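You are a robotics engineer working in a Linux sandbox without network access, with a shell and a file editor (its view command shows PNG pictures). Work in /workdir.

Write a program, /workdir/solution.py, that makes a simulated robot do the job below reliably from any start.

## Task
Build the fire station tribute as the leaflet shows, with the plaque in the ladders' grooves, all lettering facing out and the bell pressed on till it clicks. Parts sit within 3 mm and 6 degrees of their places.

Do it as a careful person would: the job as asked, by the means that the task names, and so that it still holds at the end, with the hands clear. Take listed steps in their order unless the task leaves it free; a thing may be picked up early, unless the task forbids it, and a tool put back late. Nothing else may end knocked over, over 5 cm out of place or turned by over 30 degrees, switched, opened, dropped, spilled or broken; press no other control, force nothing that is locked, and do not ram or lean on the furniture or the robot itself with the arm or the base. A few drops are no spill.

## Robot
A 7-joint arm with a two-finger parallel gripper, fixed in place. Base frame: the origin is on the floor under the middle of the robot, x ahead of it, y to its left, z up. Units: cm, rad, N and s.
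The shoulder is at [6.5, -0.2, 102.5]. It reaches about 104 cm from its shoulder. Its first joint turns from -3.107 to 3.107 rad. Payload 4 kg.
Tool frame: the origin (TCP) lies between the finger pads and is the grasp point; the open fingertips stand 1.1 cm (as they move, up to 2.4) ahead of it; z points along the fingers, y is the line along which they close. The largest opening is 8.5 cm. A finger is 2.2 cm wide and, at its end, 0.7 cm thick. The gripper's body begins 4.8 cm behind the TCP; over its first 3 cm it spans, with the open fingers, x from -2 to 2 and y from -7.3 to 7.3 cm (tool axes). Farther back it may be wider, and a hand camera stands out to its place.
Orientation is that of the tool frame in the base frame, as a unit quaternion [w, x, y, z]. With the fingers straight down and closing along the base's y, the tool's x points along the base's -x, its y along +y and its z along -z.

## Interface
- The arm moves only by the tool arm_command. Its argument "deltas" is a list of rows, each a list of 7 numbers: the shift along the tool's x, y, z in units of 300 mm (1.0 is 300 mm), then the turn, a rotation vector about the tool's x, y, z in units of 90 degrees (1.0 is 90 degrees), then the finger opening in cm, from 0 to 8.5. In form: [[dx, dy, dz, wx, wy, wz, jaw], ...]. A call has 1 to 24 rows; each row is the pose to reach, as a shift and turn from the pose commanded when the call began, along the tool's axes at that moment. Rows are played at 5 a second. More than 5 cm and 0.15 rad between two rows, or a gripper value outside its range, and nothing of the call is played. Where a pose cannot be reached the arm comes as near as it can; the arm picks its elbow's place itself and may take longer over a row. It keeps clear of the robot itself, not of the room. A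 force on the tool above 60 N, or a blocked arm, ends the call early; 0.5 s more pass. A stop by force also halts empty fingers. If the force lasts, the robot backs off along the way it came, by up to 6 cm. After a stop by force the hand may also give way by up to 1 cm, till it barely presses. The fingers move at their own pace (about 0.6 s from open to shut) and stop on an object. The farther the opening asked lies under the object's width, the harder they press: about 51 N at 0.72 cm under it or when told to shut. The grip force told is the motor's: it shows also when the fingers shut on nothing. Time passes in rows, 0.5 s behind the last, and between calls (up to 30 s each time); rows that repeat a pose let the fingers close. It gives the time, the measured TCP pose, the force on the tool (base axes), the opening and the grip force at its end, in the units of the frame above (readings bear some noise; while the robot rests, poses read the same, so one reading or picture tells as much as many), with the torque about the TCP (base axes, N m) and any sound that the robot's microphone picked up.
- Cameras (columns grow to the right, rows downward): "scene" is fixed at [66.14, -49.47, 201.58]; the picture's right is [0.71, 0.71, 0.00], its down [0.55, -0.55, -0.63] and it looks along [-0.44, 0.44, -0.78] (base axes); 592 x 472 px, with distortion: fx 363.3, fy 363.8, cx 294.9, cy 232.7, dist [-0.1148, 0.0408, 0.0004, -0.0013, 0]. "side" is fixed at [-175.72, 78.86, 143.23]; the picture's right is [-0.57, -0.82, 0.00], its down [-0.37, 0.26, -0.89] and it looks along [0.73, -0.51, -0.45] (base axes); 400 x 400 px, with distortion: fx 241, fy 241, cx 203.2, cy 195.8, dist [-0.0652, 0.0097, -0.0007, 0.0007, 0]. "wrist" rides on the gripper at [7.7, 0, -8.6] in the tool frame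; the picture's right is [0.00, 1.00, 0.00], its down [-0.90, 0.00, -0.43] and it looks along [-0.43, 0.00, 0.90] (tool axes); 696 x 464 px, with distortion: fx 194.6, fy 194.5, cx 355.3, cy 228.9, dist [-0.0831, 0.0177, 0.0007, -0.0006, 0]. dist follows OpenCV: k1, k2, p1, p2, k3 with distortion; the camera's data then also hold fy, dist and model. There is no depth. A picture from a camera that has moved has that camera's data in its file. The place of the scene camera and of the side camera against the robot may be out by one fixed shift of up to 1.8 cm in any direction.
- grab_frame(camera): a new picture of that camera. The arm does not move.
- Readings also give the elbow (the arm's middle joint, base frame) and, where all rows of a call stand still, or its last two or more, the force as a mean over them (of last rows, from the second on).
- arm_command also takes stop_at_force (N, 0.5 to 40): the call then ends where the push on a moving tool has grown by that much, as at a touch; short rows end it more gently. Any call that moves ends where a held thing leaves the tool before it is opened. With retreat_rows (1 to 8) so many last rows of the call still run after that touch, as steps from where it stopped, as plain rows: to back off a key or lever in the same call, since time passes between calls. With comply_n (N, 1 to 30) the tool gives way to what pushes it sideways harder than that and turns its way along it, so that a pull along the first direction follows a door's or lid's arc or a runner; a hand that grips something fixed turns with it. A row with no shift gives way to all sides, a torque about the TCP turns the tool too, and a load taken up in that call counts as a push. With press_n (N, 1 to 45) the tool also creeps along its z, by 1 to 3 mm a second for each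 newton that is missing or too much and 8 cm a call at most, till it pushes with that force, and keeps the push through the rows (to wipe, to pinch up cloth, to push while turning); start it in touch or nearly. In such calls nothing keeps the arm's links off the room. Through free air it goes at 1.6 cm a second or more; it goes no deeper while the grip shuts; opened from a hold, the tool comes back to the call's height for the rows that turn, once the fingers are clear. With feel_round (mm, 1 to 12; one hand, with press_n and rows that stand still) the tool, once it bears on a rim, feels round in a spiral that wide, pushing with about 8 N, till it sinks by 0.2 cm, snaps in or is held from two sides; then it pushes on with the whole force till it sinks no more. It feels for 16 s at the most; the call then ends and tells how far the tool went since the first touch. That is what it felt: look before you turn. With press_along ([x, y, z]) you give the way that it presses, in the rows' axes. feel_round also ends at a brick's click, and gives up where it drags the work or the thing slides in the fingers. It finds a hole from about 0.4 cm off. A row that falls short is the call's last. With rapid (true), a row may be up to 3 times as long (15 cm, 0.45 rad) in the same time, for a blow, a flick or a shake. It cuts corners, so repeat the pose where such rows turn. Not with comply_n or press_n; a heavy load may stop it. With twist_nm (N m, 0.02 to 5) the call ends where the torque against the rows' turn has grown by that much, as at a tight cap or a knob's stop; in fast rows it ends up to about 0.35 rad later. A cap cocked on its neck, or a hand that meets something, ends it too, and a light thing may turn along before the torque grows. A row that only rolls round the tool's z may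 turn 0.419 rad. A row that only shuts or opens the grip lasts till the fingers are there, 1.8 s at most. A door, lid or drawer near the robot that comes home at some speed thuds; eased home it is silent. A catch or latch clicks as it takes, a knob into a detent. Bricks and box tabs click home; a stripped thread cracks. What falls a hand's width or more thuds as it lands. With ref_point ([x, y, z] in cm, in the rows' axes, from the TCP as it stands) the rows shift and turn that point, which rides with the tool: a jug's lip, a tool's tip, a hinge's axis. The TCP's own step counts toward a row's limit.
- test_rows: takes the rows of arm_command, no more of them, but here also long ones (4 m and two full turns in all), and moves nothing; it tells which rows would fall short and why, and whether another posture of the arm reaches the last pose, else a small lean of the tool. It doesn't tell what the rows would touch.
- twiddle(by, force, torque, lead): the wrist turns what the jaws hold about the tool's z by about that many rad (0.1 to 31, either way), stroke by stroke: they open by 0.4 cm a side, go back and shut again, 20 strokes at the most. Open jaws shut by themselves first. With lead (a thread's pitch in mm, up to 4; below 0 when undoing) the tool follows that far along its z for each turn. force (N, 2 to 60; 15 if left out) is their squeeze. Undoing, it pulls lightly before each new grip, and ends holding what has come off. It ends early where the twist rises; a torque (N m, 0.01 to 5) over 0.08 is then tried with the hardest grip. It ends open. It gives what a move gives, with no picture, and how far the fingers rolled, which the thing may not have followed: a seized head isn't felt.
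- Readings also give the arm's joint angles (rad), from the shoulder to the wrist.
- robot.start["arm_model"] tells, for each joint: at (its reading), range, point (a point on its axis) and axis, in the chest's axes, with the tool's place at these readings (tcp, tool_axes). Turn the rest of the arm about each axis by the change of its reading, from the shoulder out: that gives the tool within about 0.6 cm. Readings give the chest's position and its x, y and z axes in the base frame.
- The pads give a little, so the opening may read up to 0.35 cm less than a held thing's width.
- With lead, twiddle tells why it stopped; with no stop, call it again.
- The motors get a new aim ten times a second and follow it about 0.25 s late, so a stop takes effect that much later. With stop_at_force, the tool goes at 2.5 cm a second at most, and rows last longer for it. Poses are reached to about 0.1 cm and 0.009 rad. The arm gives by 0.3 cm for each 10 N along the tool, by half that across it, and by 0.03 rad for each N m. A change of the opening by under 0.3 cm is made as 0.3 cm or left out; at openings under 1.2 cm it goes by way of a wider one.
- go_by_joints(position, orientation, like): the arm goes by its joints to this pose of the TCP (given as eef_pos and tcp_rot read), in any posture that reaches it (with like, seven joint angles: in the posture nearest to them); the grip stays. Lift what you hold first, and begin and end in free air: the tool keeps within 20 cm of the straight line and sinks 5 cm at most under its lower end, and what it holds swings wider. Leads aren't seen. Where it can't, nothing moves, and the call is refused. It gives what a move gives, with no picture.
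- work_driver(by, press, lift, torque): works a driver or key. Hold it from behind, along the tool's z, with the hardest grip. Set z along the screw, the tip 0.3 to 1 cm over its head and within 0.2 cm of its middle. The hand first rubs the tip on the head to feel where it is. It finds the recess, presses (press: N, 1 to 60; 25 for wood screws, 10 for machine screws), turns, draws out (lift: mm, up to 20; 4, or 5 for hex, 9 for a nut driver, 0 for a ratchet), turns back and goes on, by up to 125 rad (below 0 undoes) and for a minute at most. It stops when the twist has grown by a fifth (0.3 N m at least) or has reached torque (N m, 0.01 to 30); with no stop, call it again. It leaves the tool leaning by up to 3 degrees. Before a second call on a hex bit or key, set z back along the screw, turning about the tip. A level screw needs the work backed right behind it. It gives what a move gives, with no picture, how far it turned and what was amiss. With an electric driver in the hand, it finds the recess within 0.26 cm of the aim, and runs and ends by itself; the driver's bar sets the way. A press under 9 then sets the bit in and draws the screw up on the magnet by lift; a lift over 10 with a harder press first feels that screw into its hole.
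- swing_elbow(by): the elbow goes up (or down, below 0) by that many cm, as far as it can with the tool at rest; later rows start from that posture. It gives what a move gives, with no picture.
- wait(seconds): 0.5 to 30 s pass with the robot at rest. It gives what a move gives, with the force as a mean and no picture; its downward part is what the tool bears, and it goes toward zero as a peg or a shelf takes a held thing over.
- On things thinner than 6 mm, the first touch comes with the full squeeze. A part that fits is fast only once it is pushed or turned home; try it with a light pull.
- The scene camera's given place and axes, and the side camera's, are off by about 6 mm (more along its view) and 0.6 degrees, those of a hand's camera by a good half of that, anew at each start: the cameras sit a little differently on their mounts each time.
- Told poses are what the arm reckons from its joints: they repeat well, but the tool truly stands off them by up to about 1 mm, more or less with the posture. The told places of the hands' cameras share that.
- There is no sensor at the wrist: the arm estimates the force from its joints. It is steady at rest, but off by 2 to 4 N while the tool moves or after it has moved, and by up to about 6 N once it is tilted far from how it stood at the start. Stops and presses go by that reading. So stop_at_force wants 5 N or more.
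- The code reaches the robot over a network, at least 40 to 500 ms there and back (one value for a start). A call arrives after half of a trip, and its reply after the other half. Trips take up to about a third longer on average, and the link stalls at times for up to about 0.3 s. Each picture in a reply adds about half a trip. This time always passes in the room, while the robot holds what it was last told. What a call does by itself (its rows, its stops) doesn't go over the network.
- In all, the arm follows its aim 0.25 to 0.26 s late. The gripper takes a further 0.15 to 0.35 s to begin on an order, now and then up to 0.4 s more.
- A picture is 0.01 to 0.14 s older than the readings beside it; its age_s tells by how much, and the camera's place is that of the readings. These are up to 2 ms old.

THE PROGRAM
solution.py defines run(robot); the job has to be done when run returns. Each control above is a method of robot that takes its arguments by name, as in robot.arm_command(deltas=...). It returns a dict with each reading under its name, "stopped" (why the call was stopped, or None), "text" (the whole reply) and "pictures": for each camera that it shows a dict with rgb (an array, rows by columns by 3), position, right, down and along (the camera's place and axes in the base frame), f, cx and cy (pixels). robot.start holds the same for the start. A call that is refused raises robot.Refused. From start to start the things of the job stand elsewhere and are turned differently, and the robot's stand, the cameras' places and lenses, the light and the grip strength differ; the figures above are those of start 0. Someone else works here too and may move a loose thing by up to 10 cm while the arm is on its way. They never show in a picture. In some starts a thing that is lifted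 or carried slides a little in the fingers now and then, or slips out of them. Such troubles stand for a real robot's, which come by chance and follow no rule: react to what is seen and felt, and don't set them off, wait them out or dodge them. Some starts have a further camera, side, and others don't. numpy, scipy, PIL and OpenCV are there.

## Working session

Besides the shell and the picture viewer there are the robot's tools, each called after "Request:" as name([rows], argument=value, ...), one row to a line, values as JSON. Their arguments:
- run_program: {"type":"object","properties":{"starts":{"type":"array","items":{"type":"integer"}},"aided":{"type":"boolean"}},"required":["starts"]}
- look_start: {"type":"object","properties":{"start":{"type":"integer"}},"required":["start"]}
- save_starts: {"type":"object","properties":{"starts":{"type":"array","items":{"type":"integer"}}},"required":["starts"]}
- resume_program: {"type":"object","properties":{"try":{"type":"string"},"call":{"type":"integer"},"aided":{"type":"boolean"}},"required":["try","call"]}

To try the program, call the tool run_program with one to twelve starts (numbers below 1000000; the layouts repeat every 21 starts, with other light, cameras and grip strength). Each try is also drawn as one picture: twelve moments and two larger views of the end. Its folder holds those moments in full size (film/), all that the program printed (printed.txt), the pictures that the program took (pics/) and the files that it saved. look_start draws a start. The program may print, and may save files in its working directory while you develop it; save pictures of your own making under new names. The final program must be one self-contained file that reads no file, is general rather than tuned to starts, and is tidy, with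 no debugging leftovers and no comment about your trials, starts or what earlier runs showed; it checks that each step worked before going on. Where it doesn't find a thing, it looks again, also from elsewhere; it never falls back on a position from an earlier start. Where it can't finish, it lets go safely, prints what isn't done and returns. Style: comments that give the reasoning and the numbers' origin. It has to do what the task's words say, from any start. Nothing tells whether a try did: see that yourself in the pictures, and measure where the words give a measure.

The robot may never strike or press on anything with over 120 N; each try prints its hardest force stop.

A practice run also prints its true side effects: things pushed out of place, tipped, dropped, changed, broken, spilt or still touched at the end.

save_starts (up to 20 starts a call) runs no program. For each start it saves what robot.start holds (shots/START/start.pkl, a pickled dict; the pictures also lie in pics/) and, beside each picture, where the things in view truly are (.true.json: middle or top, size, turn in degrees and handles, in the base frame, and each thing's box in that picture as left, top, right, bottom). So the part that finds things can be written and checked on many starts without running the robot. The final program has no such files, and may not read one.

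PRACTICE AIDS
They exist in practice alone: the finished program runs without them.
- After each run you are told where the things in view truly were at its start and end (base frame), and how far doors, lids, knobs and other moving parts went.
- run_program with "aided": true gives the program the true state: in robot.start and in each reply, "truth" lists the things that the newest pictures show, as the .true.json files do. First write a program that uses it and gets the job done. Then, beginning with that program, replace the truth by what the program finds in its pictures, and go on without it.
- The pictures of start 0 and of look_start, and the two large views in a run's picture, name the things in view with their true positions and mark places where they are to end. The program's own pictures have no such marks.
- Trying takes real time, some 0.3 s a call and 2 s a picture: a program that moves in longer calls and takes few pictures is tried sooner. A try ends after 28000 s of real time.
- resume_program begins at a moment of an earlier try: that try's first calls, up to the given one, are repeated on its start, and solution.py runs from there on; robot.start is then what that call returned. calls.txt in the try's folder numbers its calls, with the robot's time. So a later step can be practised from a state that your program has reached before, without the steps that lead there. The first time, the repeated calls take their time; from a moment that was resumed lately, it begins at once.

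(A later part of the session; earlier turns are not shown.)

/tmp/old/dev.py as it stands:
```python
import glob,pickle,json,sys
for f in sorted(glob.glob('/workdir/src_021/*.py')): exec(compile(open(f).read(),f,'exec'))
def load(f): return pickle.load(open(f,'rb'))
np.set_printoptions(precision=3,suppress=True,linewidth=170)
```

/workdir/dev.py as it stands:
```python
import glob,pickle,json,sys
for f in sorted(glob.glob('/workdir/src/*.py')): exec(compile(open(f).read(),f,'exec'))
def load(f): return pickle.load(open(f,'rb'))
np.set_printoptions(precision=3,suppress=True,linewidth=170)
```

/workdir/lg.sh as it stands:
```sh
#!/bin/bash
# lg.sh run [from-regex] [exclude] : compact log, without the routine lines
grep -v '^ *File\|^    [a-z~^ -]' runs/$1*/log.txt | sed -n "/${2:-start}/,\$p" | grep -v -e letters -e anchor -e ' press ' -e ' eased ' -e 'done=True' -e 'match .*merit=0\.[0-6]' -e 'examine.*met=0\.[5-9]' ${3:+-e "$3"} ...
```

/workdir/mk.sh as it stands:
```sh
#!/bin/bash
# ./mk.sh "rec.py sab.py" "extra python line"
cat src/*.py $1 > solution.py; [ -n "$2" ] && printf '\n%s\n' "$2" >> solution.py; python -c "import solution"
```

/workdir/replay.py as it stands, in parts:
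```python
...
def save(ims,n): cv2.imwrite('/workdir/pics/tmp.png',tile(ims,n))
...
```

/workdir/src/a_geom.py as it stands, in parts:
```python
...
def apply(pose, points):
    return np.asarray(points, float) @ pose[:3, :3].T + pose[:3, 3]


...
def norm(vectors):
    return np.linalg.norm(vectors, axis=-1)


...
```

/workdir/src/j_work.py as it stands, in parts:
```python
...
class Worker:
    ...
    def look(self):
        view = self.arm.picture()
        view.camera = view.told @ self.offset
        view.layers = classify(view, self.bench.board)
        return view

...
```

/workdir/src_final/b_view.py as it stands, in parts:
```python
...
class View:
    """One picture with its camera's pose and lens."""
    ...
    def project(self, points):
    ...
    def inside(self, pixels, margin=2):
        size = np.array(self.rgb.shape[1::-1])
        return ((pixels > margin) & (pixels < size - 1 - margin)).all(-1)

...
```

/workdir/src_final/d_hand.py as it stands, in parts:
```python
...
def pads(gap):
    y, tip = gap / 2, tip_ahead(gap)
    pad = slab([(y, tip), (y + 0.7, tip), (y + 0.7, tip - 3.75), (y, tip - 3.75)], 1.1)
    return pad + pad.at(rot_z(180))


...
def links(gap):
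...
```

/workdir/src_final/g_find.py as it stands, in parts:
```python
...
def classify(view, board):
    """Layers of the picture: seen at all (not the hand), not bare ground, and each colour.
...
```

Request:
run_program(starts=[20,100,101,102,103,105,106,107,108,109,110,111], aided=false)

```text
start 20: the program ran to its end; ended at 827 s after 380 calls; force stops 0; side effects: none; picture: runs/029_start20/film.png
truly, at the start (base frame, cm): black name plate middle [73.4, -9.1, 76.4], turned -135.0 degrees; gold name plate middle [63.5, 0.8, 76.4], turned -135.0 degrees; white name plate middle [68.4, -4.1, 76.4], turned -135.0 degrees; gold number two block middle [53.9, -11.2, 75.6], turned 141.0 degrees; gold number four block middle [44.6, -50.7, 75.6], turned 74.0 degrees; grooved model ladder middle [47.9, -40.2, 79.7], turned -135.0 degrees; grooved model ladder middle [42.6, -45.5, 79.7], turned -135.0 degrees; finished plaque middle [38.7, -36.6, 78.6], turned -135.0 degrees; red top beam middle [48.2, -8.5, 75.9], turned 55.0 degrees; yellow model hydrant middle [76.5, 1.0, 77.6], turned 175.0 degrees; gold model bell middle [39.8, -53.4, 76.3], turned -91.0 degrees; large red hexagon base middle [56.8, -24.3, 76.4], turned -135.0 degrees; blue project board middle [54.0, -21.4, 75.1], turned -135.0 degrees
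truly, at the end (base frame, cm): black name plate middle [58.7, -16.9, 76.9], turned 165.0 degrees; gold name plate middle [51.4, -18.9, 76.9], turned -135.0 degrees; white name plate middle [49.4, -26.2, 76.9], turned -75.0 degrees; gold number two block middle [55.0, -20.1, 78.2], turned -135.0 degrees; gold number four block middle [52.7, -22.5, 78.2], turned -135.0 degrees; grooved model ladder middle [60.7, -22.6, 81.3], turned -135.0 degrees; grooved model ladder middle [55.2, -28.2, 81.3], turned 45.0 degrees; finished plaque middle [57.9, -25.4, 81.6], turned -135.0 degrees; red top beam middle [58.0, -25.4, 86.5], turned 45.0 degrees; yellow model hydrant middle [59.3, -19.3, 80.0], turned 105.0 degrees; gold model bell middle [58.0, -25.4, 88.3], turned -74.0 degrees; large red hexagon base middle [56.8, -24.3, 76.4], turned -135.0 degrees; blue project board middle [54.0, -21.4, 75.1], turned -135.0 degrees; leaflet middle [74.7, -45.0, 87.3], turned -124.0 degrees
The tribute is built.

start 100: the program ran to its end; ended at 991 s after 426 calls; force stops 0; side effects: none; picture: runs/029_start100/film.png
truly, at the start (base frame, cm): black name plate middle [33.8, 62.8, 76.4], turned -45.0 degrees; gold name plate middle [23.9, 52.9, 76.4], turned -45.0 degrees; white name plate middle [28.8, 57.8, 76.4], turned -45.0 degrees; gold number two block middle [40.6, 65.9, 75.6], turned 145.0 degrees; grooved model ladder middle [64.9, 37.3, 79.7], turned -45.0 degrees; grooved model ladder middle [70.2, 32.0, 79.7], turned -45.0 degrees; finished plaque middle [61.4, 28.1, 78.6], turned -45.0 degrees; red top beam middle [38.3, 38.0, 75.9], turned -50.0 degrees; yellow model hydrant middle [21.5, 45.8, 77.6], turned 84.0 degrees
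truly, at the end (base frame, cm): black name plate middle [41.7, 48.1, 76.9], turned -105.0 degrees; gold name plate middle [43.7, 40.8, 76.9], turned -45.0 degrees; white name plate middle [50.9, 38.9, 76.9], turned 15.0 degrees; gold number two block middle [44.9, 44.3, 78.2], turned -45.0 degrees; gold number four block middle [47.1, 42.1, 78.2], turned -45.0 degrees; grooved model ladder middle [47.4, 50.1, 81.3], turned -45.0 degrees; grooved model ladder middle [52.9, 44.6, 81.3], turned 135.0 degrees; finished plaque middle [50.1, 47.3, 81.6], turned -45.0 degrees; red top beam middle [50.1, 47.3, 86.5], turned -45.0 degrees; yellow model hydrant middle [44.2, 48.6, 80.0], turned 75.0 degrees; gold model bell middle [50.1, 47.3, 88.3], turned -134.0 degrees; large red hexagon base middle [49.0, 46.2, 76.4], turned -45.0 degrees; blue project board middle [46.2, 43.3, 75.1], turned -45.0 degrees; leaflet middle [69.4, 63.6, 87.3], turned -50.0 degrees
truly, parts that move: brown kit box inner wall turns from 90 (shut) to 0 (open) degrees: -0 at the start, -0 to -0 on the way, -0 at the end
The tribute is built.

start 101: the program ran to its end; ended at 856 s after 382 calls; force stops 0; side effects: none; picture: runs/029_start101/film.png
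truly, at the start (base frame, cm): black name plate middle [26.7, 62.8, 76.4], turned -45.0 degrees; gold name plate middle [16.8, 52.9, 76.4], turned -45.0 degrees; white name plate middle [21.8, 57.8, 76.4], turned -45.0 degrees; gold number two block middle [26.2, 37.9, 75.6], turned 96.0 degrees; gold number four block middle [18.6, 42.7, 75.6], turned 26.0 degrees; grooved model ladder middle [57.8, 37.3, 79.7], turned -45.0 degrees; grooved model ladder middle [63.1, 32.0, 79.7], turned -45.0 degrees; finished plaque middle [54.3, 28.1, 78.6], turned -45.0 degrees; red top beam middle [50.3, 34.2, 75.9], turned -139.0 degrees; yellow model hydrant middle [22.4, 61.7, 77.6], turned -41.0 degrees; gold model bell middle [33.9, 30.2, 76.3], turned 57.0 degrees; blue project board middle [39.1, 43.3, 75.1], turned -45.0 degrees
truly, at the end (base frame, cm): black name plate middle [34.6, 48.2, 76.9], turned -105.0 degrees; gold name plate middle [36.6, 40.8, 76.9], turned -45.0 degrees; white name plate middle [43.9, 38.8, 76.9], turned 16.0 degrees; gold number two block middle [37.8, 44.4, 78.2], turned -45.0 degrees; gold number four block middle [40.1, 42.0, 78.2], turned -45.0 degrees; grooved model ladder middle [40.3, 50.1, 81.3], turned -45.0 degrees; grooved model ladder middle [45.9, 44.5, 81.3], turned 135.0 degrees; finished plaque middle [43.2, 47.3, 81.6], turned -45.0 degrees; red top beam middle [43.1, 47.3, 86.5], turned -45.0 degrees; yellow model hydrant middle [36.8, 48.5, 80.0], turned -46.0 degrees; gold model bell middle [43.1, 47.3, 88.3], turned 87.0 degrees; large red hexagon base middle [41.9, 46.2, 76.4], turned -45.0 degrees; blue project board middle [39.1, 43.3, 75.1], turned -45.0 degrees; leaflet middle [64.8, 61.4, 87.3], turned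 -46.0 degrees
The tribute is built.

start 102: the program ran to its end; ended at 2071 s after 877 calls; force stops 0; side effects: none; picture: runs/029_start102/film.png
truly, at the start (base frame, cm): black name plate middle [33.8, 62.8, 76.4], turned -45.0 degrees; gold name plate middle [23.9, 52.9, 76.4], turned -45.0 degrees; white name plate middle [28.8, 57.8, 76.4], turned -45.0 degrees; gold number two block middle [27.3, 70.1, 75.6], turned 81.0 degrees; gold number four block middle [75.9, 33.1, 75.6], turned -109.0 degrees; grooved model ladder middle [64.9, 37.3, 79.7], turned -45.0 degrees; grooved model ladder middle [70.2, 32.0, 79.7], turned -45.0 degrees; finished plaque middle [61.4, 28.2, 78.6], turned -45.0 degrees; red top beam middle [37.3, 31.6, 75.9], turned 106.0 degrees; yellow model hydrant middle [14.8, 53.9, 77.6], turned 157.0 degrees; gold model bell middle [65.2, 22.8, 76.3], turned -68.0 degrees
truly, at the end (base frame, cm): black name plate middle [41.6, 48.1, 76.9], turned -105.0 degrees; gold name plate middle [43.6, 40.7, 76.9], turned -45.0 degrees; white name plate middle [51.0, 38.9, 76.9], turned 15.0 degrees; gold number two block middle [44.8, 44.2, 78.2], turned -45.0 degrees; gold number four block middle [47.2, 42.0, 78.2], turned -44.0 degrees; grooved model ladder middle [47.3, 50.0, 81.3], turned -45.0 degrees; grooved model ladder middle [52.9, 44.5, 81.3], turned 135.0 degrees; finished plaque middle [50.1, 47.2, 81.6], turned -45.0 degrees; red top beam middle [50.1, 47.3, 86.5], turned 135.0 degrees; yellow model hydrant middle [44.2, 48.5, 80.0], turned 76.0 degrees; gold model bell middle [50.1, 47.3, 88.3], turned -39.0 degrees; large red hexagon base middle [48.9, 46.1, 76.4], turned -45.0 degrees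; blue project board middle [46.2, 43.4, 75.1], turned -45.0 degrees; leaflet middle [71.4, 59.5, 87.3], turned -48.0 degrees
The tribute is built.

start 103: the program ran to its end; ended at 948 s after 391 calls; force stops 0; side effects: none; picture: runs/029_start103/film.png
truly, at the start (base frame, cm): black name plate middle [40.9, 55.7, 76.4], turned -45.0 degrees; gold name plate middle [31.0, 45.8, 76.4], turned -45.0 degrees; white name plate middle [35.9, 50.8, 76.4], turned -45.0 degrees; gold number two block middle [33.0, 61.3, 75.6], turned 70.0 degrees; gold number four block middle [76.1, 17.3, 75.6], turned 136.0 degrees; grooved model ladder middle [72.0, 30.3, 79.7], turned -45.0 degrees; grooved model ladder middle [77.3, 25.0, 79.7], turned -45.0 degrees; finished plaque middle [68.4, 21.1, 78.6], turned -45.0 degrees; red top beam middle [26.7, 40.6, 75.9], turned -60.0 degrees; yellow model hydrant middle [40.5, 46.6, 77.6], turned -173.0 degrees; gold model bell middle [44.2, 30.9, 76.3], turned -79.0 degrees
truly, at the end (base frame, cm): black name plate middle [48.7, 41.1, 76.9], turned -105.0 degrees; gold name plate middle [50.7, 33.7, 76.9], turned -44.0 degrees; white name plate middle [58.0, 31.8, 76.9], turned 15.0 degrees; gold number two block middle [52.0, 37.3, 78.2], turned -45.0 degrees; gold number four block middle [54.2, 35.0, 78.2], turned -45.0 degrees; grooved model ladder middle [54.5, 43.0, 81.3], turned -45.0 degrees; grooved model ladder middle [60.0, 37.5, 81.3], turned 135.0 degrees; finished plaque middle [57.2, 40.3, 81.6], turned -45.0 degrees; red top beam middle [57.3, 40.2, 86.5], turned 135.0 degrees; yellow model hydrant middle [51.1, 41.6, 80.0], turned -166.0 degrees; gold model bell middle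 [57.3, 40.2, 88.3], turned -91.0 degrees; large red hexagon base middle [56.1, 39.1, 76.4], turned -45.0 degrees; blue project board middle [53.2, 36.3, 75.1], turned -45.0 degrees; leaflet middle [75.2, 58.2, 87.3], turned -35.0 degrees
The tribute is built.

start 105: the program ran to its end; ended at 1419 s after 569 calls; force stops 0; side effects: none; picture: runs/029_start105/film.png
truly, at the start (base frame, cm): black name plate middle [33.8, 62.8, 76.4], turned -45.0 degrees; gold name plate middle [23.9, 52.9, 76.4], turned -45.0 degrees; white name plate middle [28.8, 57.8, 76.4], turned -45.0 degrees; gold number two block middle [15.5, 53.2, 75.6], turned -93.0 degrees; gold number four block middle [62.8, 21.1, 75.6], turned 107.0 degrees; grooved model ladder middle [64.9, 37.3, 79.7], turned -45.0 degrees; grooved model ladder middle [70.2, 32.0, 79.7], turned -45.0 degrees; finished plaque middle [61.4, 28.2, 78.6], turned -45.0 degrees; red top beam middle [52.3, 16.1, 75.9], turned -50.0 degrees; yellow model hydrant middle [34.3, 67.1, 77.6], turned 33.0 degrees; gold model bell middle [35.3, 38.7, 76.3], turned 127.0 degrees
truly, at the end (base frame, cm): black name plate middle [41.6, 48.1, 76.9], turned -105.0 degrees; gold name plate middle [43.7, 40.8, 76.9], turned -45.0 degrees; white name plate middle [50.9, 38.8, 76.9], turned 15.0 degrees; gold number two block middle [44.9, 44.4, 78.2], turned -45.0 degrees; gold number four block middle [47.1, 42.1, 78.2], turned -45.0 degrees; grooved model ladder middle [58.0, 53.6, 75.9], turned -45.0 degrees; grooved model ladder middle [70.2, 32.0, 79.7], turned -45.0 degrees; finished plaque middle [61.4, 28.2, 78.6], turned -45.0 degrees; red top beam middle [52.3, 16.1, 75.9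], turned -50.0 degrees; yellow model hydrant middle [44.2, 48.5, 80.0], turned 75.0 degrees; gold model bell middle [35.3, 38.7, 76.3], turned 127.0 degrees; blue project board middle [46.2, 43.4, 75.1], turned -45.0 degrees; large red hexagon base middle [49.0, 46.2, 76.4], turned -45.0 degrees
truly, parts that move: brown kit box inner wall turns from 90 (shut) to 0 (open) degrees: -0 at the start, -0 to -0 on the way, -0 at the end
Stopped: can't find the left ladder. Not done, or not checked: left ladder, right ladder, plaque, beam, bell.

start 106: the program ran to its end; ended at 839 s after 383 calls; force stops 0; side effects: none; picture: runs/029_start106/film.png
truly, at the start (base frame, cm): black name plate middle [30.3, 59.3, 76.4], turned -45.0 degrees; gold name plate middle [20.4, 49.4, 76.4], turned -45.0 degrees; white name plate middle [25.3, 54.3, 76.4], turned -45.0 degrees; gold number two block middle [21.1, 38.5, 75.6], turned -108.0 degrees; gold number four block middle [56.6, 16.0, 75.6], turned 31.0 degrees; grooved model ladder middle [61.4, 33.8, 79.7], turned -45.0 degrees; grooved model ladder middle [66.7, 28.5, 79.7], turned -45.0 degrees; finished plaque middle [57.8, 24.6, 78.6], turned -45.0 degrees; red top beam middle [38.6, 21.5, 75.9], turned 118.0 degrees; yellow model hydrant middle [27.9, 67.4, 77.6], turned -115.0 degrees; gold model bell middle [68.6, 24.1, 76.3], turned 28.0 degrees; blue project board middle [42.6, 39.8, 75.1], turned -45.0 degrees; large red hexagon base middle [45.5, 42.6, 76.4], turned -45.0 degrees
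truly, at the end (base frame, cm): black name plate middle [38.2, 44.6, 76.9], turned -105.0 degrees; gold name plate middle [40.1, 37.2, 76.9], turned -45.0 degrees; white name plate middle [47.4, 35.4, 76.9], turned 15.0 degrees; gold number two block middle [41.3, 40.8, 78.2], turned -45.0 degrees; gold number four block middle [43.6, 38.5, 78.2], turned -45.0 degrees; grooved model ladder middle [49.4, 41.0, 81.3], turned 135.0 degrees; grooved model ladder middle [43.8, 46.6, 81.3], turned -45.0 degrees; finished plaque middle [46.6, 43.7, 81.6], turned -45.0 degrees; red top beam middle [46.6, 43.8, 86.5], turned 135.0 degrees; yellow model hydrant middle [40.5, 45.2, 80.0], turned -165.0 degrees; gold model bell middle [46.6, 43.8, 88.3], turned 43.0 degrees; large red hexagon base middle [45.5, 42.6, 76.4], turned -45.0 degrees; blue project board middle [42.6, 39.8, 75.1], turned -45.0 degrees; leaflet middle [65.0, 62.1, 87.3], turned -52.0 degrees
truly, parts that move: brown kit box left front ear turns from 90 (shut) to 0 (open) degrees: -0 at the start, -0 to -0 on the way, -0 at the end
The tribute is built.

start 107: the program ran to its end; ended at 1566 s after 665 calls; force stops 0; side effects: none; picture: runs/029_start107/film.png
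truly, at the start (base frame, cm): black name plate middle [33.8, 62.8, 76.4], turned -45.0 degrees; gold name plate middle [23.9, 52.9, 76.4], turned -45.0 degrees; white name plate middle [28.8, 57.8, 76.4], turned -45.0 degrees; gold number two block middle [19.1, 59.8, 75.6], turned 109.0 degrees; gold number four block middle [24.7, 40.6, 75.3], turned -28.0 degrees; grooved model ladder middle [64.9, 37.3, 79.7], turned -45.0 degrees; grooved model ladder middle [70.2, 32.0, 79.7], turned -45.0 degrees; finished plaque middle [61.4, 28.2, 78.6], turned -45.0 degrees; red top beam middle [44.6, 31.1, 75.9], turned -70.0 degrees; yellow model hydrant middle [32.8, 71.8, 77.6], turned -147.0 degrees; gold model bell middle [55.5, 18.0, 76.3], turned 95.0 degrees
truly, at the end (base frame, cm): black name plate middle [41.6, 48.2, 76.9], turned -105.0 degrees; gold name plate middle [43.6, 40.8, 76.9], turned -44.0 degrees; white name plate middle [50.9, 38.8, 76.9], turned 15.0 degrees; gold number two block middle [44.9, 44.3, 78.2], turned -45.0 degrees; gold number four block middle [47.2, 42.0, 78.2], turned -45.0 degrees; grooved model ladder middle [47.4, 50.1, 81.3], turned -45.0 degrees; grooved model ladder middle [52.9, 44.6, 81.3], turned 135.0 degrees; finished plaque middle [50.1, 47.4, 81.6], turned -45.0 degrees; red top beam middle [50.1, 47.3, 86.5], turned -45.0 degrees; yellow model hydrant middle [43.9, 48.7, 80.0], turned -165.0 degrees; gold model bell middle [50.1, 47.3, 88.3], turned 152.0 degrees; large red hexagon base middle [49.0, 46.2, 76.4], turned -45.0 degrees; blue project board middle [46.2, 43.4, 75.1], turned -45.0 degrees; leaflet middle [66.7, 67.7, 87.3], turned -40.0 degrees
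The tribute is built.

start 108: the program ran to its end; ended at 1105 s after 483 calls; force stops 0; side effects: none; picture: runs/029_start108/film.png
truly, at the start (base frame, cm): black name plate middle [40.9, 62.8, 76.4], turned -45.0 degrees; gold name plate middle [31.0, 52.9, 76.4], turned -45.0 degrees; white name plate middle [35.9, 57.8, 76.4], turned -45.0 degrees; gold number two block middle [33.5, 54.9, 75.6], turned -123.0 degrees; gold number four block middle [38.6, 33.9, 75.4], turned -22.0 degrees; grooved model ladder middle [72.0, 37.3, 79.7], turned -45.0 degrees; grooved model ladder middle [77.3, 32.0, 79.7], turned -45.0 degrees; finished plaque middle [68.4, 28.2, 78.6], turned -45.0 degrees; red top beam middle [73.3, 19.7, 75.9], turned -102.0 degrees; yellow model hydrant middle [45.6, 54.4, 77.6], turned 9.0 degrees; gold model bell middle [52.7, 22.9, 76.3], turned -83.0 degrees; blue project board middle [53.2, 43.4, 75.1], turned -45.0 degrees; large red hexagon base middle [56.1, 46.2, 76.4], turned -45.0 degrees
truly, at the end (base frame, cm): black name plate middle [48.7, 48.1, 76.9], turned -105.0 degrees; gold name plate middle [50.7, 40.8, 76.9], turned -45.0 degrees; white name plate middle [58.0, 38.9, 76.9], turned 15.0 degrees; gold number two block middle [51.9, 44.3, 78.2], turned -45.0 degrees; gold number four block middle [54.3, 42.1, 78.2], turned -45.0 degrees; grooved model ladder middle [54.4, 50.1, 81.3], turned -45.0 degrees; grooved model ladder middle [59.9, 44.6, 81.3], turned 135.0 degrees; finished plaque middle [57.2, 47.3, 81.6], turned -45.0 degrees; red top beam middle [57.2, 47.4, 86.5], turned 135.0 degrees; yellow model hydrant middle [51.0, 48.4, 80.0], turned -45.0 degrees; gold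 model bell middle [57.2, 47.4, 88.3], turned -24.0 degrees; large red hexagon base middle [56.1, 46.2, 76.4], turned -45.0 degrees; blue project board middle [53.2, 43.4, 75.1], turned -45.0 degrees; leaflet middle [77.9, 60.8, 87.3], turned -40.0 degrees
The tribute is built.

start 109: the program ran to its end; ended at 824 s after 379 calls; force stops 0; side effects: none; picture: runs/029_start109/film.png
truly, at the start (base frame, cm): black name plate middle [37.3, 52.2, 76.4], turned -45.0 degrees; gold name plate middle [27.4, 42.3, 76.4], turned -45.0 degrees; white name plate middle [32.4, 47.2, 76.4], turned -45.0 degrees; gold number two block middle [29.2, 34.6, 75.6], turned 177.0 degrees; gold number four block middle [40.3, 46.0, 75.6], turned 90.0 degrees; grooved model ladder middle [68.4, 26.7, 79.7], turned -45.0 degrees; grooved model ladder middle [73.8, 21.4, 79.7], turned -45.0 degrees; finished plaque middle [64.9, 17.5, 78.6], turned -45.0 degrees; red top beam middle [57.6, 11.5, 75.9], turned -75.0 degrees; yellow model hydrant middle [40.9, 54.0, 77.6], turned -91.0 degrees; gold model bell middle [34.6, 25.5, 76.3], turned 171.0 degrees; blue project board middle [49.7, 32.7, 75.1], turned -45.0 degrees; large red hexagon base middle [52.5, 35.6, 76.4], turned -45.0 degrees
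truly, at the end (base frame, cm): black name plate middle [45.2, 37.5, 76.9], turned -105.0 degrees; gold name plate middle [47.2, 30.2, 76.9], turned -45.0 degrees; white name plate middle [54.5, 28.3, 76.9], turned 15.0 degrees; gold number two block middle [48.4, 33.8, 78.2], turned -45.0 degrees; gold number four block middle [50.7, 31.4, 78.2], turned -45.0 degrees; grooved model ladder middle [51.0, 39.5, 81.3], turned -45.0 degrees; grooved model ladder middle [56.5, 34.0, 81.3], turned 135.0 degrees; finished plaque middle [53.7, 36.7, 81.6], turned -45.0 degrees; red top beam middle [53.7, 36.7, 86.5], turned -45.0 degrees; yellow model hydrant middle [47.5, 37.9, 80.0], turned -46.0 degrees; gold model bell middle [53.7, 36.7, 88.3], turned -175.0 degrees; large red hexagon base middle [52.5, 35.6, 76.4], turned -45.0 degrees; blue project board middle [49.7, 32.7, 75.1], turned -45.0 degrees; leaflet middle [77.3, 47.6, 87.3], turned -42.0 degrees
The tribute is built.

start 110: the program ran to its end; ended at 910 s after 388 calls; force stops 0; side effects: none; picture: runs/029_start110/film.png
truly, at the start (base frame, cm): black name plate middle [30.3, 59.3, 76.4], turned -45.0 degrees; gold name plate middle [20.4, 49.4, 76.4], turned -45.0 degrees; white name plate middle [25.3, 54.3, 76.4], turned -45.0 degrees; gold number two block middle [42.2, 20.6, 75.6], turned -2.0 degrees; gold number four block middle [75.5, 29.4, 75.6], turned -39.0 degrees; grooved model ladder middle [61.4, 33.8, 79.7], turned -45.0 degrees; grooved model ladder middle [66.7, 28.5, 79.7], turned -45.0 degrees; finished plaque middle [57.8, 24.6, 78.6], turned -45.0 degrees; red top beam middle [57.8, 28.6, 75.9], turned -43.0 degrees; yellow model hydrant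 middle [19.5, 41.5, 77.6], turned -38.0 degrees; gold model bell middle [47.4, 18.0, 76.3], turned 36.0 degrees; blue project board middle [42.6, 39.8, 75.1], turned -45.0 degrees; large red hexagon base middle [45.5, 42.6, 76.4], turned -45.0 degrees; leaflet middle [62.8, 59.1, 87.3], turned -46.0 degrees
truly, at the end (base frame, cm): black name plate middle [38.2, 44.6, 76.9], turned -105.0 degrees; gold name plate middle [40.2, 37.3, 76.9], turned -45.0 degrees; white name plate middle [47.5, 35.3, 76.9], turned 15.0 degrees; gold number two block middle [41.3, 40.8, 78.2], turned -45.0 degrees; gold number four block middle [43.7, 38.5, 78.2], turned -45.0 degrees; grooved model ladder middle [43.8, 46.5, 81.3], turned -45.0 degrees; grooved model ladder middle [49.4, 41.0, 81.3], turned 135.0 degrees; finished plaque middle [46.6, 43.8, 81.6], turned -45.0 degrees; red top beam middle [46.6, 43.7, 86.5], turned 135.0 degrees; yellow model hydrant middle [40.4, 44.9, 80.0], turned -45.0 degrees; gold model bell middle [46.6, 43.7, 88.3], turned 61.0 degrees; large red hexagon base middle [45.5, 42.6, 76.4], turned -45.0 degrees; leaflet middle [62.8, 59.1, 87.3], turned -46.0 degrees; blue project board middle [42.6, 39.8, 75.1], turned -45.0 degrees
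The tribute is built.

start 111: the program ran to its end; ended at 793 s after 372 calls; force stops 0; side effects: none; picture: runs/029_start111/film.png
truly, at the start (base frame, cm): black name plate middle [30.3, 52.2, 76.4], turned -45.0 degrees; gold name plate middle [20.4, 42.3, 76.4], turned -45.0 degrees; white name plate middle [25.3, 47.2, 76.4], turned -45.0 degrees; gold number two block middle [19.2, 54.1, 75.6], turned -128.0 degrees; gold number four block middle [32.9, 45.2, 75.6], turned -144.0 degrees; grooved model ladder middle [61.4, 26.7, 79.7], turned -45.0 degrees; grooved model ladder middle [66.7, 21.4, 79.7], turned -45.0 degrees; finished plaque middle [57.8, 17.5, 78.6], turned -45.0 degrees; red top beam middle [52.4, 9.3, 75.9], turned -105.0 degrees; yellow model hydrant middle [15.8, 48.6, 77.6], turned -177.0 degrees; gold model bell middle [62.4, 11.2, 76.3], turned 57.0 degrees; large red hexagon base middle [45.5, 35.6, 76.4], turned -45.0 degrees; blue project board middle [42.6, 32.7, 75.1], turned -45.0 degrees
truly, at the end (base frame, cm): black name plate middle [38.1, 37.5, 76.9], turned -105.0 degrees; gold name plate middle [40.1, 30.2, 76.9], turned -45.0 degrees; white name plate middle [47.4, 28.2, 76.9], turned 15.0 degrees; gold number two block middle [41.4, 33.7, 78.2], turned -44.0 degrees; gold number four block middle [43.6, 31.5, 78.2], turned -45.0 degrees; grooved model ladder middle [43.9, 39.5, 81.3], turned -45.0 degrees; grooved model ladder middle [49.4, 34.0, 81.3], turned 135.0 degrees; finished plaque middle [46.6, 36.7, 81.6], turned -45.0 degrees; red top beam middle [46.7, 36.7, 86.5], turned 135.0 degrees; yellow model hydrant middle [40.4, 38.1, 80.0], turned -164.0 degrees; gold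 model bell middle [46.7, 36.7, 88.3], turned 46.0 degrees; large red hexagon base middle [45.5, 35.6, 76.4], turned -45.0 degrees; blue project board middle [42.6, 32.7, 75.1], turned -45.0 degrees; leaflet middle [67.5, 50.4, 87.3], turned -49.0 degrees
The tribute is built.
```

View /workdir/runs/029_start105/film.png

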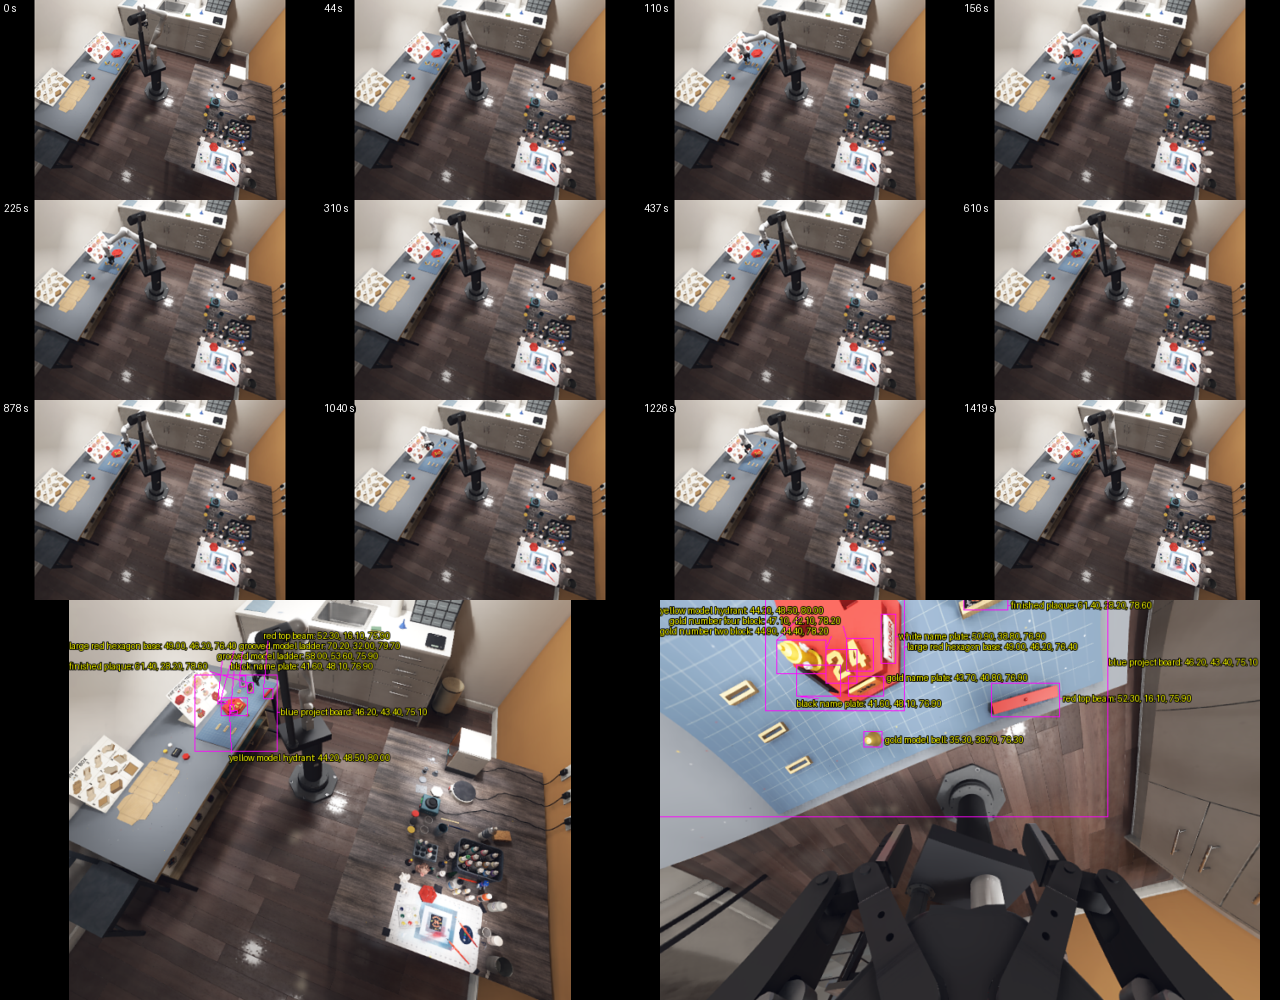

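```bash
cd /workdir; ls runs/029_start105 | head; ls runs/029_start105/pics | wc -l; ls runs/029_start105/pics | tail -4; sed -n 1,4p runs/029_start105/calls.txt | cut -c1-250; for d in runs/029_*; do echo $d $(grep -c 'left the tool' $d/calls.txt) $(grep -c -i 'thud' $d/calls.txt) $(grep -c -i 'snap' $d/calls.txt) $(grep -c 'feel_round' $d/calls.txt); done
```

```text
calls.txt
film
film.png
pics
printed.txt
solution.py
426
622_wrist.json
622_wrist.png
624_wrist.json
624_wrist.png
1 1.4 s arm_command
2 9.0 s go_by_joints
3 12.4 s arm_command
4 12.5 s grab_frame
runs/029_start100 0 0 0 0
runs/029_start101 0 0 0 0
runs/029_start102 0 0 0 0
runs/029_start103 0 0 0 0
runs/029_start105 0 0 0 0
runs/029_start106 0 0 0 0
runs/029_start107 0 0 0 0
runs/029_start108 0 0 0 0
runs/029_start109 0 0 0 0
runs/029_start110 0 0 0 0
runs/029_start111 0 0 0 0
runs/029_start20 0 0 0 0
```

```bash
cd /workdir && cat > q.py <<'E'
from replay import *
import json
fs=sorted(glob.glob('runs/029_start105/pics/*_wrist.png'))
def V(f):
    j=json.load(open(f[:-4]+'.json')); j['rgb']=cv2.imread(f)[...,::-1]; return View(j)
print(json.load(open(fs[-1][:-4]+'.json')).keys())
c=np.array([58,53.6,75.9]); ims=[]
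for f in fs[::-1]:
    v=V(f)
    if v.inside(v.project(c),20) and norm(v.eye-c)<33:
        im=look(v,c,10,330,1); cv2.putText(im,f.split('/')[-1][:3],(5,20),0,.7,(0,255,0),2); ims.append(im)
print(len(ims)); save(ims[:4]+ims[len(ims)//2:len(ims)//2+4],4)
E
python q.py
```

```text
dict_keys(['position', 'right', 'down', 'along', 'f', 'cx', 'cy', 'fy', 'dist', 'model', 'age_s'])
81
```

View /workdir/pics/tmp.png

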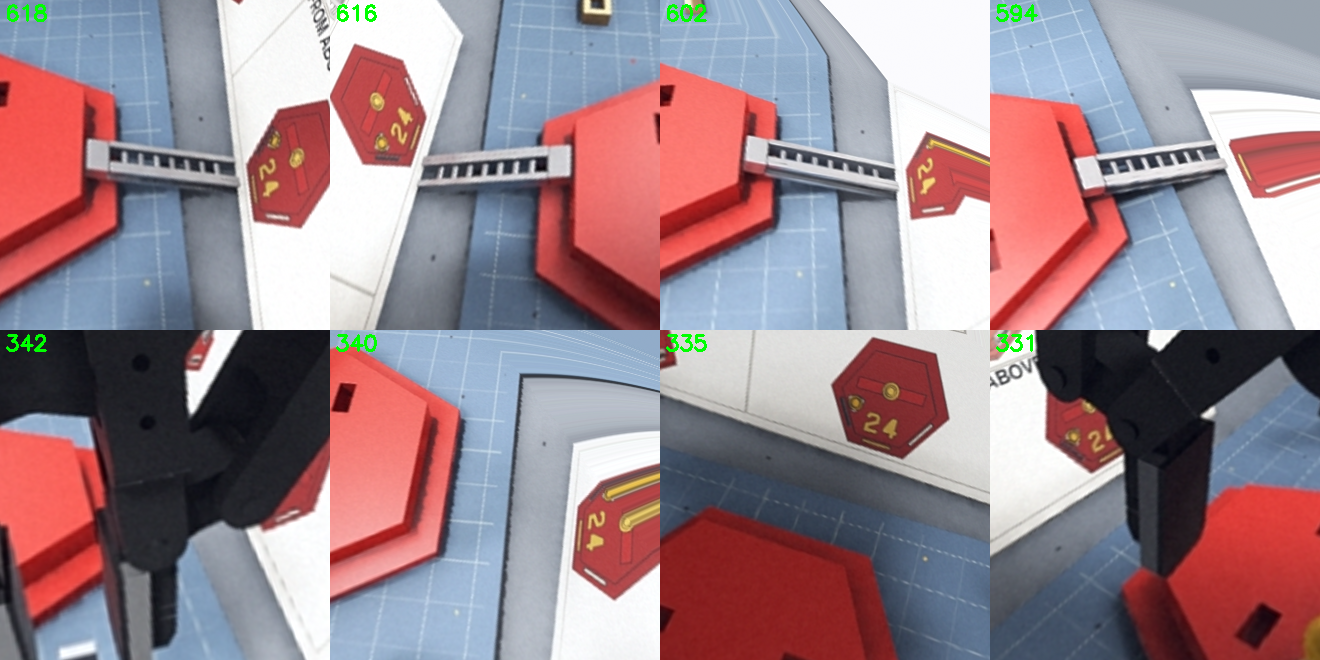

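```bash
cd /workdir && ./mk.sh "rec.py"
```

```text
(no output)
```

Request:
run_program(starts=[105,102,107], aided=true)

```text
start 105: the program ran to its end; ended at 818 s after 382 calls; force stops 0; side effects: none; picture: runs/030_start105/film.png
truly, at the start (base frame, cm): black name plate middle [33.8, 62.8, 76.4], turned -45.0 degrees; gold name plate middle [23.9, 52.9, 76.4], turned -45.0 degrees; white name plate middle [28.8, 57.8, 76.4], turned -45.0 degrees; gold number two block middle [15.5, 53.2, 75.6], turned -93.0 degrees; gold number four block middle [62.8, 21.1, 75.6], turned 107.0 degrees; grooved model ladder middle [64.9, 37.3, 79.7], turned -45.0 degrees; grooved model ladder middle [70.2, 32.0, 79.7], turned -45.0 degrees; finished plaque middle [61.4, 28.2, 78.6], turned -45.0 degrees; red top beam middle [52.3, 16.1, 75.9], turned -50.0 degrees; yellow model hydrant middle [34.3, 67.1, 77.6], turned 33.0 degrees; gold model bell middle [35.3, 38.7, 76.3], turned 127.0 degrees
truly, at the end (base frame, cm): black name plate middle [41.7, 48.2, 76.9], turned -105.0 degrees; gold name plate middle [43.7, 40.8, 76.9], turned -45.0 degrees; white name plate middle [51.0, 38.9, 76.9], turned 15.0 degrees; gold number two block middle [44.8, 44.4, 78.2], turned -45.0 degrees; gold number four block middle [47.2, 42.1, 78.2], turned -45.0 degrees; grooved model ladder middle [47.4, 50.1, 81.3], turned -45.0 degrees; grooved model ladder middle [52.9, 44.6, 81.3], turned 135.0 degrees; finished plaque middle [50.1, 47.3, 81.6], turned -45.0 degrees; red top beam middle [50.1, 47.3, 86.5], turned 135.0 degrees; yellow model hydrant middle [44.2, 48.6, 80.0], turned 75.0 degrees; gold model bell middle [50.1, 47.3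, 88.3], turned 129.0 degrees; large red hexagon base middle [49.0, 46.2, 76.4], turned -45.0 degrees; blue project board middle [46.2, 43.4, 75.1], turned -45.0 degrees; leaflet middle [63.3, 69.3, 87.3], turned -49.0 degrees
truly, parts that move: brown kit box inner wall turns from 90 (shut) to 0 (open) degrees: -0 at the start, -0 to -0 on the way, -0 at the end
The tribute is built.
cpu 81 {'square': 1, 'plan': 11}

start 102: the program ran to its end; ended at 1012 s after 449 calls; force stops 0; side effects: none; picture: runs/030_start102/film.png
truly, at the start (base frame, cm): black name plate middle [33.8, 62.8, 76.4], turned -45.0 degrees; gold name plate middle [23.9, 52.9, 76.4], turned -45.0 degrees; white name plate middle [28.8, 57.8, 76.4], turned -45.0 degrees; gold number two block middle [27.3, 70.1, 75.6], turned 81.0 degrees; gold number four block middle [75.9, 33.1, 75.6], turned -109.0 degrees; grooved model ladder middle [64.9, 37.3, 79.7], turned -45.0 degrees; grooved model ladder middle [70.2, 32.0, 79.7], turned -45.0 degrees; finished plaque middle [61.4, 28.2, 78.6], turned -45.0 degrees; red top beam middle [37.3, 31.6, 75.9], turned 106.0 degrees; yellow model hydrant middle [14.8, 53.9, 77.6], turned 157.0 degrees; gold model bell middle [65.2, 22.8, 76.3], turned -68.0 degrees
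truly, at the end (base frame, cm): black name plate middle [41.7, 48.2, 76.9], turned -105.0 degrees; gold name plate middle [43.7, 40.8, 76.9], turned -45.0 degrees; white name plate middle [51.0, 38.9, 76.9], turned 15.0 degrees; gold number two block middle [44.9, 44.3, 78.2], turned -45.0 degrees; gold number four block middle [47.2, 42.1, 78.2], turned -45.0 degrees; grooved model ladder middle [47.4, 50.1, 81.3], turned -45.0 degrees; grooved model ladder middle [52.9, 44.6, 81.3], turned 135.0 degrees; finished plaque middle [50.1, 47.4, 81.6], turned -45.0 degrees; red top beam middle [50.1, 47.3, 86.5], turned 135.0 degrees; yellow model hydrant middle [44.1, 48.6, 80.0], turned 79.0 degrees; gold model bell middle [50.1, 47.3, 88.3], turned -14.0 degrees; large red hexagon base middle [49.0, 46.2, 76.4], turned -45.0 degrees; blue project board middle [46.2, 43.4, 75.1], turned -45.0 degrees; leaflet middle [71.4, 59.5, 87.3], turned -48.0 degrees
The tribute is built.
cpu 101 {'doubt': 2, 'square': 1, 'plan': 13}

start 107: the program ran to its end; ended at 1004 s after 436 calls; force stops 0; side effects: none; picture: runs/030_start107/film.png
truly, at the start (base frame, cm): black name plate middle [33.8, 62.8, 76.4], turned -45.0 degrees; gold name plate middle [23.9, 52.9, 76.4], turned -45.0 degrees; white name plate middle [28.8, 57.8, 76.4], turned -45.0 degrees; gold number two block middle [19.1, 59.8, 75.6], turned 109.0 degrees; gold number four block middle [24.7, 40.6, 75.3], turned -28.0 degrees; grooved model ladder middle [64.9, 37.3, 79.7], turned -45.0 degrees; grooved model ladder middle [70.2, 32.0, 79.7], turned -45.0 degrees; finished plaque middle [61.4, 28.2, 78.6], turned -45.0 degrees; red top beam middle [44.6, 31.1,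 75.9], turned -70.0 degrees; yellow model hydrant middle [32.8, 71.8, 77.6], turned -147.0 degrees; gold model bell middle [55.5, 18.0, 76.3], turned 95.0 degrees
truly, at the end (base frame, cm): black name plate middle [41.6, 48.2, 76.9], turned -105.0 degrees; gold name plate middle [43.6, 40.8, 76.9], turned -45.0 degrees; white name plate middle [50.9, 38.8, 76.9], turned 14.0 degrees; gold number two block middle [44.9, 44.4, 78.2], turned -45.0 degrees; gold number four block middle [47.2, 42.1, 78.2], turned -45.0 degrees; grooved model ladder middle [52.9, 44.6, 81.3], turned 135.0 degrees; grooved model ladder middle [47.4, 50.1, 81.3], turned -45.0 degrees; finished plaque middle [50.2, 47.3, 81.6], turned -45.0 degrees; red top beam middle [50.1, 47.3, 86.5], turned -45.0 degrees; yellow model hydrant middle [43.9, 48.8, 80.0], turned -165.0 degrees; gold model bell middle [50.1, 47.3, 88.3], turned 108.0 degrees; large red hexagon base middle [49.0, 46.2, 76.4], turned -45.0 degrees; blue project board middle [46.2, 43.4, 75.1], turned -45.0 degrees; leaflet middle [66.7, 67.7, 87.3], turned -40.0 degrees
The tribute is built.
cpu 88 {'lost': 1, 'square': 1, 'plan': 12}
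```

```bash
cd /workdir && W=140 ./lg.sh 030_start102 start 'hover\|lower\|grip \|before\|examine\|match\|upright' | grep -v ' plan .*final' | grep -v 'seen.*tilt0' ; grep hydrant runs/030_start102/log.txt | grep -v match | cut -c1-150; cat > off.py <<'E'
"""Offline access to a run of the final program, from its pictures alone."""
from replay import *
import json
class Pics:
    def __init__(s,run):
        s.dir=glob.glob(f'runs/{run}')[0]
        s.fs=[f for f in sorted(glob.glob(s.dir+'/pics/*_wrist.png'),key=lambda f:int(f.split('/')[-1].split('_')[0])) if not f.endswith('/000_wrist.png')]
        s.ids=[int(f.split('/')[-1].split('_')[0]) for f in s.fs]
    def raw(s,i,gap=8.5):
        f=s.fs[i]; j=json.load(open(f[:-4]+'.json')); j['rgb']=cv2.imread(f)[...,::-1]; v=View(j)
        v.gap=gap; v.fingers=apply(v.tool,(pads(gap)+links(gap)).triangles); return v
    def view(s,i,gap=8.5):
        v=s.raw(i,gap); v.camera=v.told@s.off; v.layers=classify(v,s.bench.board); return v
E
cat > q.py <<'E'
from off import *
p=Pics('029_start105')
print(open(p.dir+'/calls.txt').read().count('grab_frame'),len(p.fs))
print(' '.join(f'{i}:{n}' for i,n in enumerate(p.ids)))
E
python q.py; sed -n 1,24p runs/029_start105/calls.txt | tr '\n' ';'
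```

```text
 18 start met=.66
 145 digit 4 plan w=2.58 tip=[-.1 .01 .55] lean=[10, 10] to=board up=[0 0 1.]
 218 hydrant doubt err[-.27 .04 .08] yaw-120 tilt0 off=[-.05 -.03 0 -.01 0 5.92]
 264 hydrant doubt err[-.27 .08 .08] yaw-120 tilt0 off=[-.06 .01 0 -.01 0 4.02]
 373 square joints=[32.72 59.82 -45.89 45.78 38.62 85.43 71.22]
 410 event heard=snap stopped= guard=None
 192 hydrant      examine  met=0.68 shade=0.87
 192 hydrant      seen     err[-0.08 -0.17  0.08] yaw-121 tilt0 off=[-0. -0.  1.] done=False
 192 hydrant      plan     w=2.44 tip=[ 0.   -0.    3.45] lean=[0, 0] to=final up=[0. 0. 1.]
 196 hydrant      before   err[-0.08 -0.13  0.08] yaw-120 tilt0 met=0.58 w=2.44 kind=grip lean=0.22
 199 hydrant      grip     gap=2.4 width=2.44
 203 hydrant      hover    err[-0.27  0.02  0.  ] yaw-127 tilt1 met=0.46 slide=-0.09 sunk=0.55 d=[ 0.    0.88 -0.14]
 211 hydrant      lower    height=-0.07 stopped=False off=[-0.01  0.01 -0.07 -0.   -0.24 -0.08]
 218 hydrant      examine  met=0.65 shade=0.88
 218 hydrant      doubt    err[-0.27  0.04  0.08] yaw-120 tilt0 off=[-0.05 -0.03  0.   -0.01  0.    5.92]
 222 hydrant      examine  met=0.66 shade=0.87
 222 hydrant      seen     err[-0.26 -0.    0.08] yaw-120 tilt0 off=[0. 0. 1.] done=False
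 222 hydrant      plan     w=2.44 tip=[ 0.   -0.    3.45] lean=[0, 0] to=final up=[0. 0. 1.]
 226 hydrant      before   err[-0.25 -0.03  0.08] yaw-120 tilt0 met=0.63 w=2.44 kind=grip lean=0.1
 229 hydrant      grip     gap=2.35 width=2.44
 232 hydrant      hover    err[-0.26  0.02  0.06] yaw-121 tilt0 met=0.55 slide=-0.03 sunk=0.56 d=[ 0.    0.   -0.05]
 237 hydrant      lower    height=-0.1 stopped=False off=[ 0.01 -0.   -0.1   0.01 -0.   -0.13]
 264 hydrant      examine  met=0.63 shade=0.87
 264 hydrant      doubt    err[-0.27  0.08  0.08] yaw-120 tilt0 off=[-0.06  0.01  0.   -0.01  0.    4.02]
 268 hydrant      examine  met=0.65 shade=0.87
 268 hydrant      seen     err[-0.24  0.05  0.08] yaw-120 tilt0 off=[-0.05 -0.02  0.   -0.01  0.    3.33] done=True
 444 hydrant      examine  met=0.66 shade=0.88
 444 hydrant      seen     err[-0.29  0.08  0.08] yaw-120 tilt0 off=[-0.06  0.    0.   -0.01  0.    3.93] done=True
210 210
0:5 1:8 2:12 3:14 4:17 5:19 6:22 7:26 8:28 9:30 10:33 11:35 12:38 13:40 14:42 15:45 16:48 17:51 18:56 19:65 20:80 21:82 22:85 23:87 24:92 25:100 26:109 27:112 28:114 29:116 30:121 31:129 32:139 33:143 34:145 35:149 36:153 37:165 38:167 39:169 40:171 41:173 42:176 43:178 44:180 45:182 46:185 47:187 48:189 49:191 50:194 51:197 52:199 53:201 54:206 55:213 56:222 57:224 58:226 59:229 60:233 61:244 62:246 63:248 64:250 65:252 66:254 67:256 68:258 69:260 70:263 71:265 72:267 73:269 74:271 75:275 76:277 77:279 78:281 79:283 80:288 81:295 82:305 83:307 84:309 85:311 86:315 87:323 88:331 89:335 90:337 91:340 92:342 93:353 94:355 95:357 96:359 97:361 98:363 99:365 100:367 101:369 102:372 103:374 104:376 105:378 106:380 107:383 108:385 109:388 110:390 111:392 112:394 113:397 114:399 115:402 116:406 117:408 118:410 119:412 120:414 121:416 122:418 123:420 124:422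 125:425 126:427 127:431 128:440 129:442 130:444 131:446 132:448 133:450 134:452 135:454 136:456 137:460 138:462 139:464 140:466 141:468 142:470 143:472 144:474 145:476 146:479 147:481 148:485 149:488 150:491 151:497 152:500 153:502 154:504 155:506 156:508 157:510 158:512 159:514 160:516 161:520 162:522 163:524 164:526 165:528 166:530 167:532 168:534 169:536 170:539 171:542 172:544 173:546 174:548 175:550 176:552 177:554 178:556 179:559 180:561 181:563 182:565 183:568 184:570 185:572 186:574 187:576 188:578 189:580 190:584 191:586 192:588 193:590 194:592 195:594 196:596 197:598 198:600 199:602 200:604 201:608 202:610 203:612 204:614 205:616 206:618 207:620 208:622 209:624
1 1.4 s arm_command;2 9.0 s go_by_joints;3 12.4 s arm_command;4 12.5 s grab_frame;5 15.0 s arm_command;6 15.1 s grab_frame;7 18.3 s arm_command;8 21.3 s arm_command;9 21.4 s grab_frame;10 24.8 s arm_command;11 24.9 s grab_frame;12 28.8 s arm_command;13 28.8 s grab_frame;14 32.7 s arm_command;15 32.7 s grab_frame;16 36.2 s arm_command;17 36.3 s grab_frame;18 39.0 s arm_command;19 44.2 s arm_command;20 44.3 s grab_frame;21 46.5 s arm_command;22 46.5 s grab_frame;23 48.7 s arm_command;24 48.7 s grab_frame;
```

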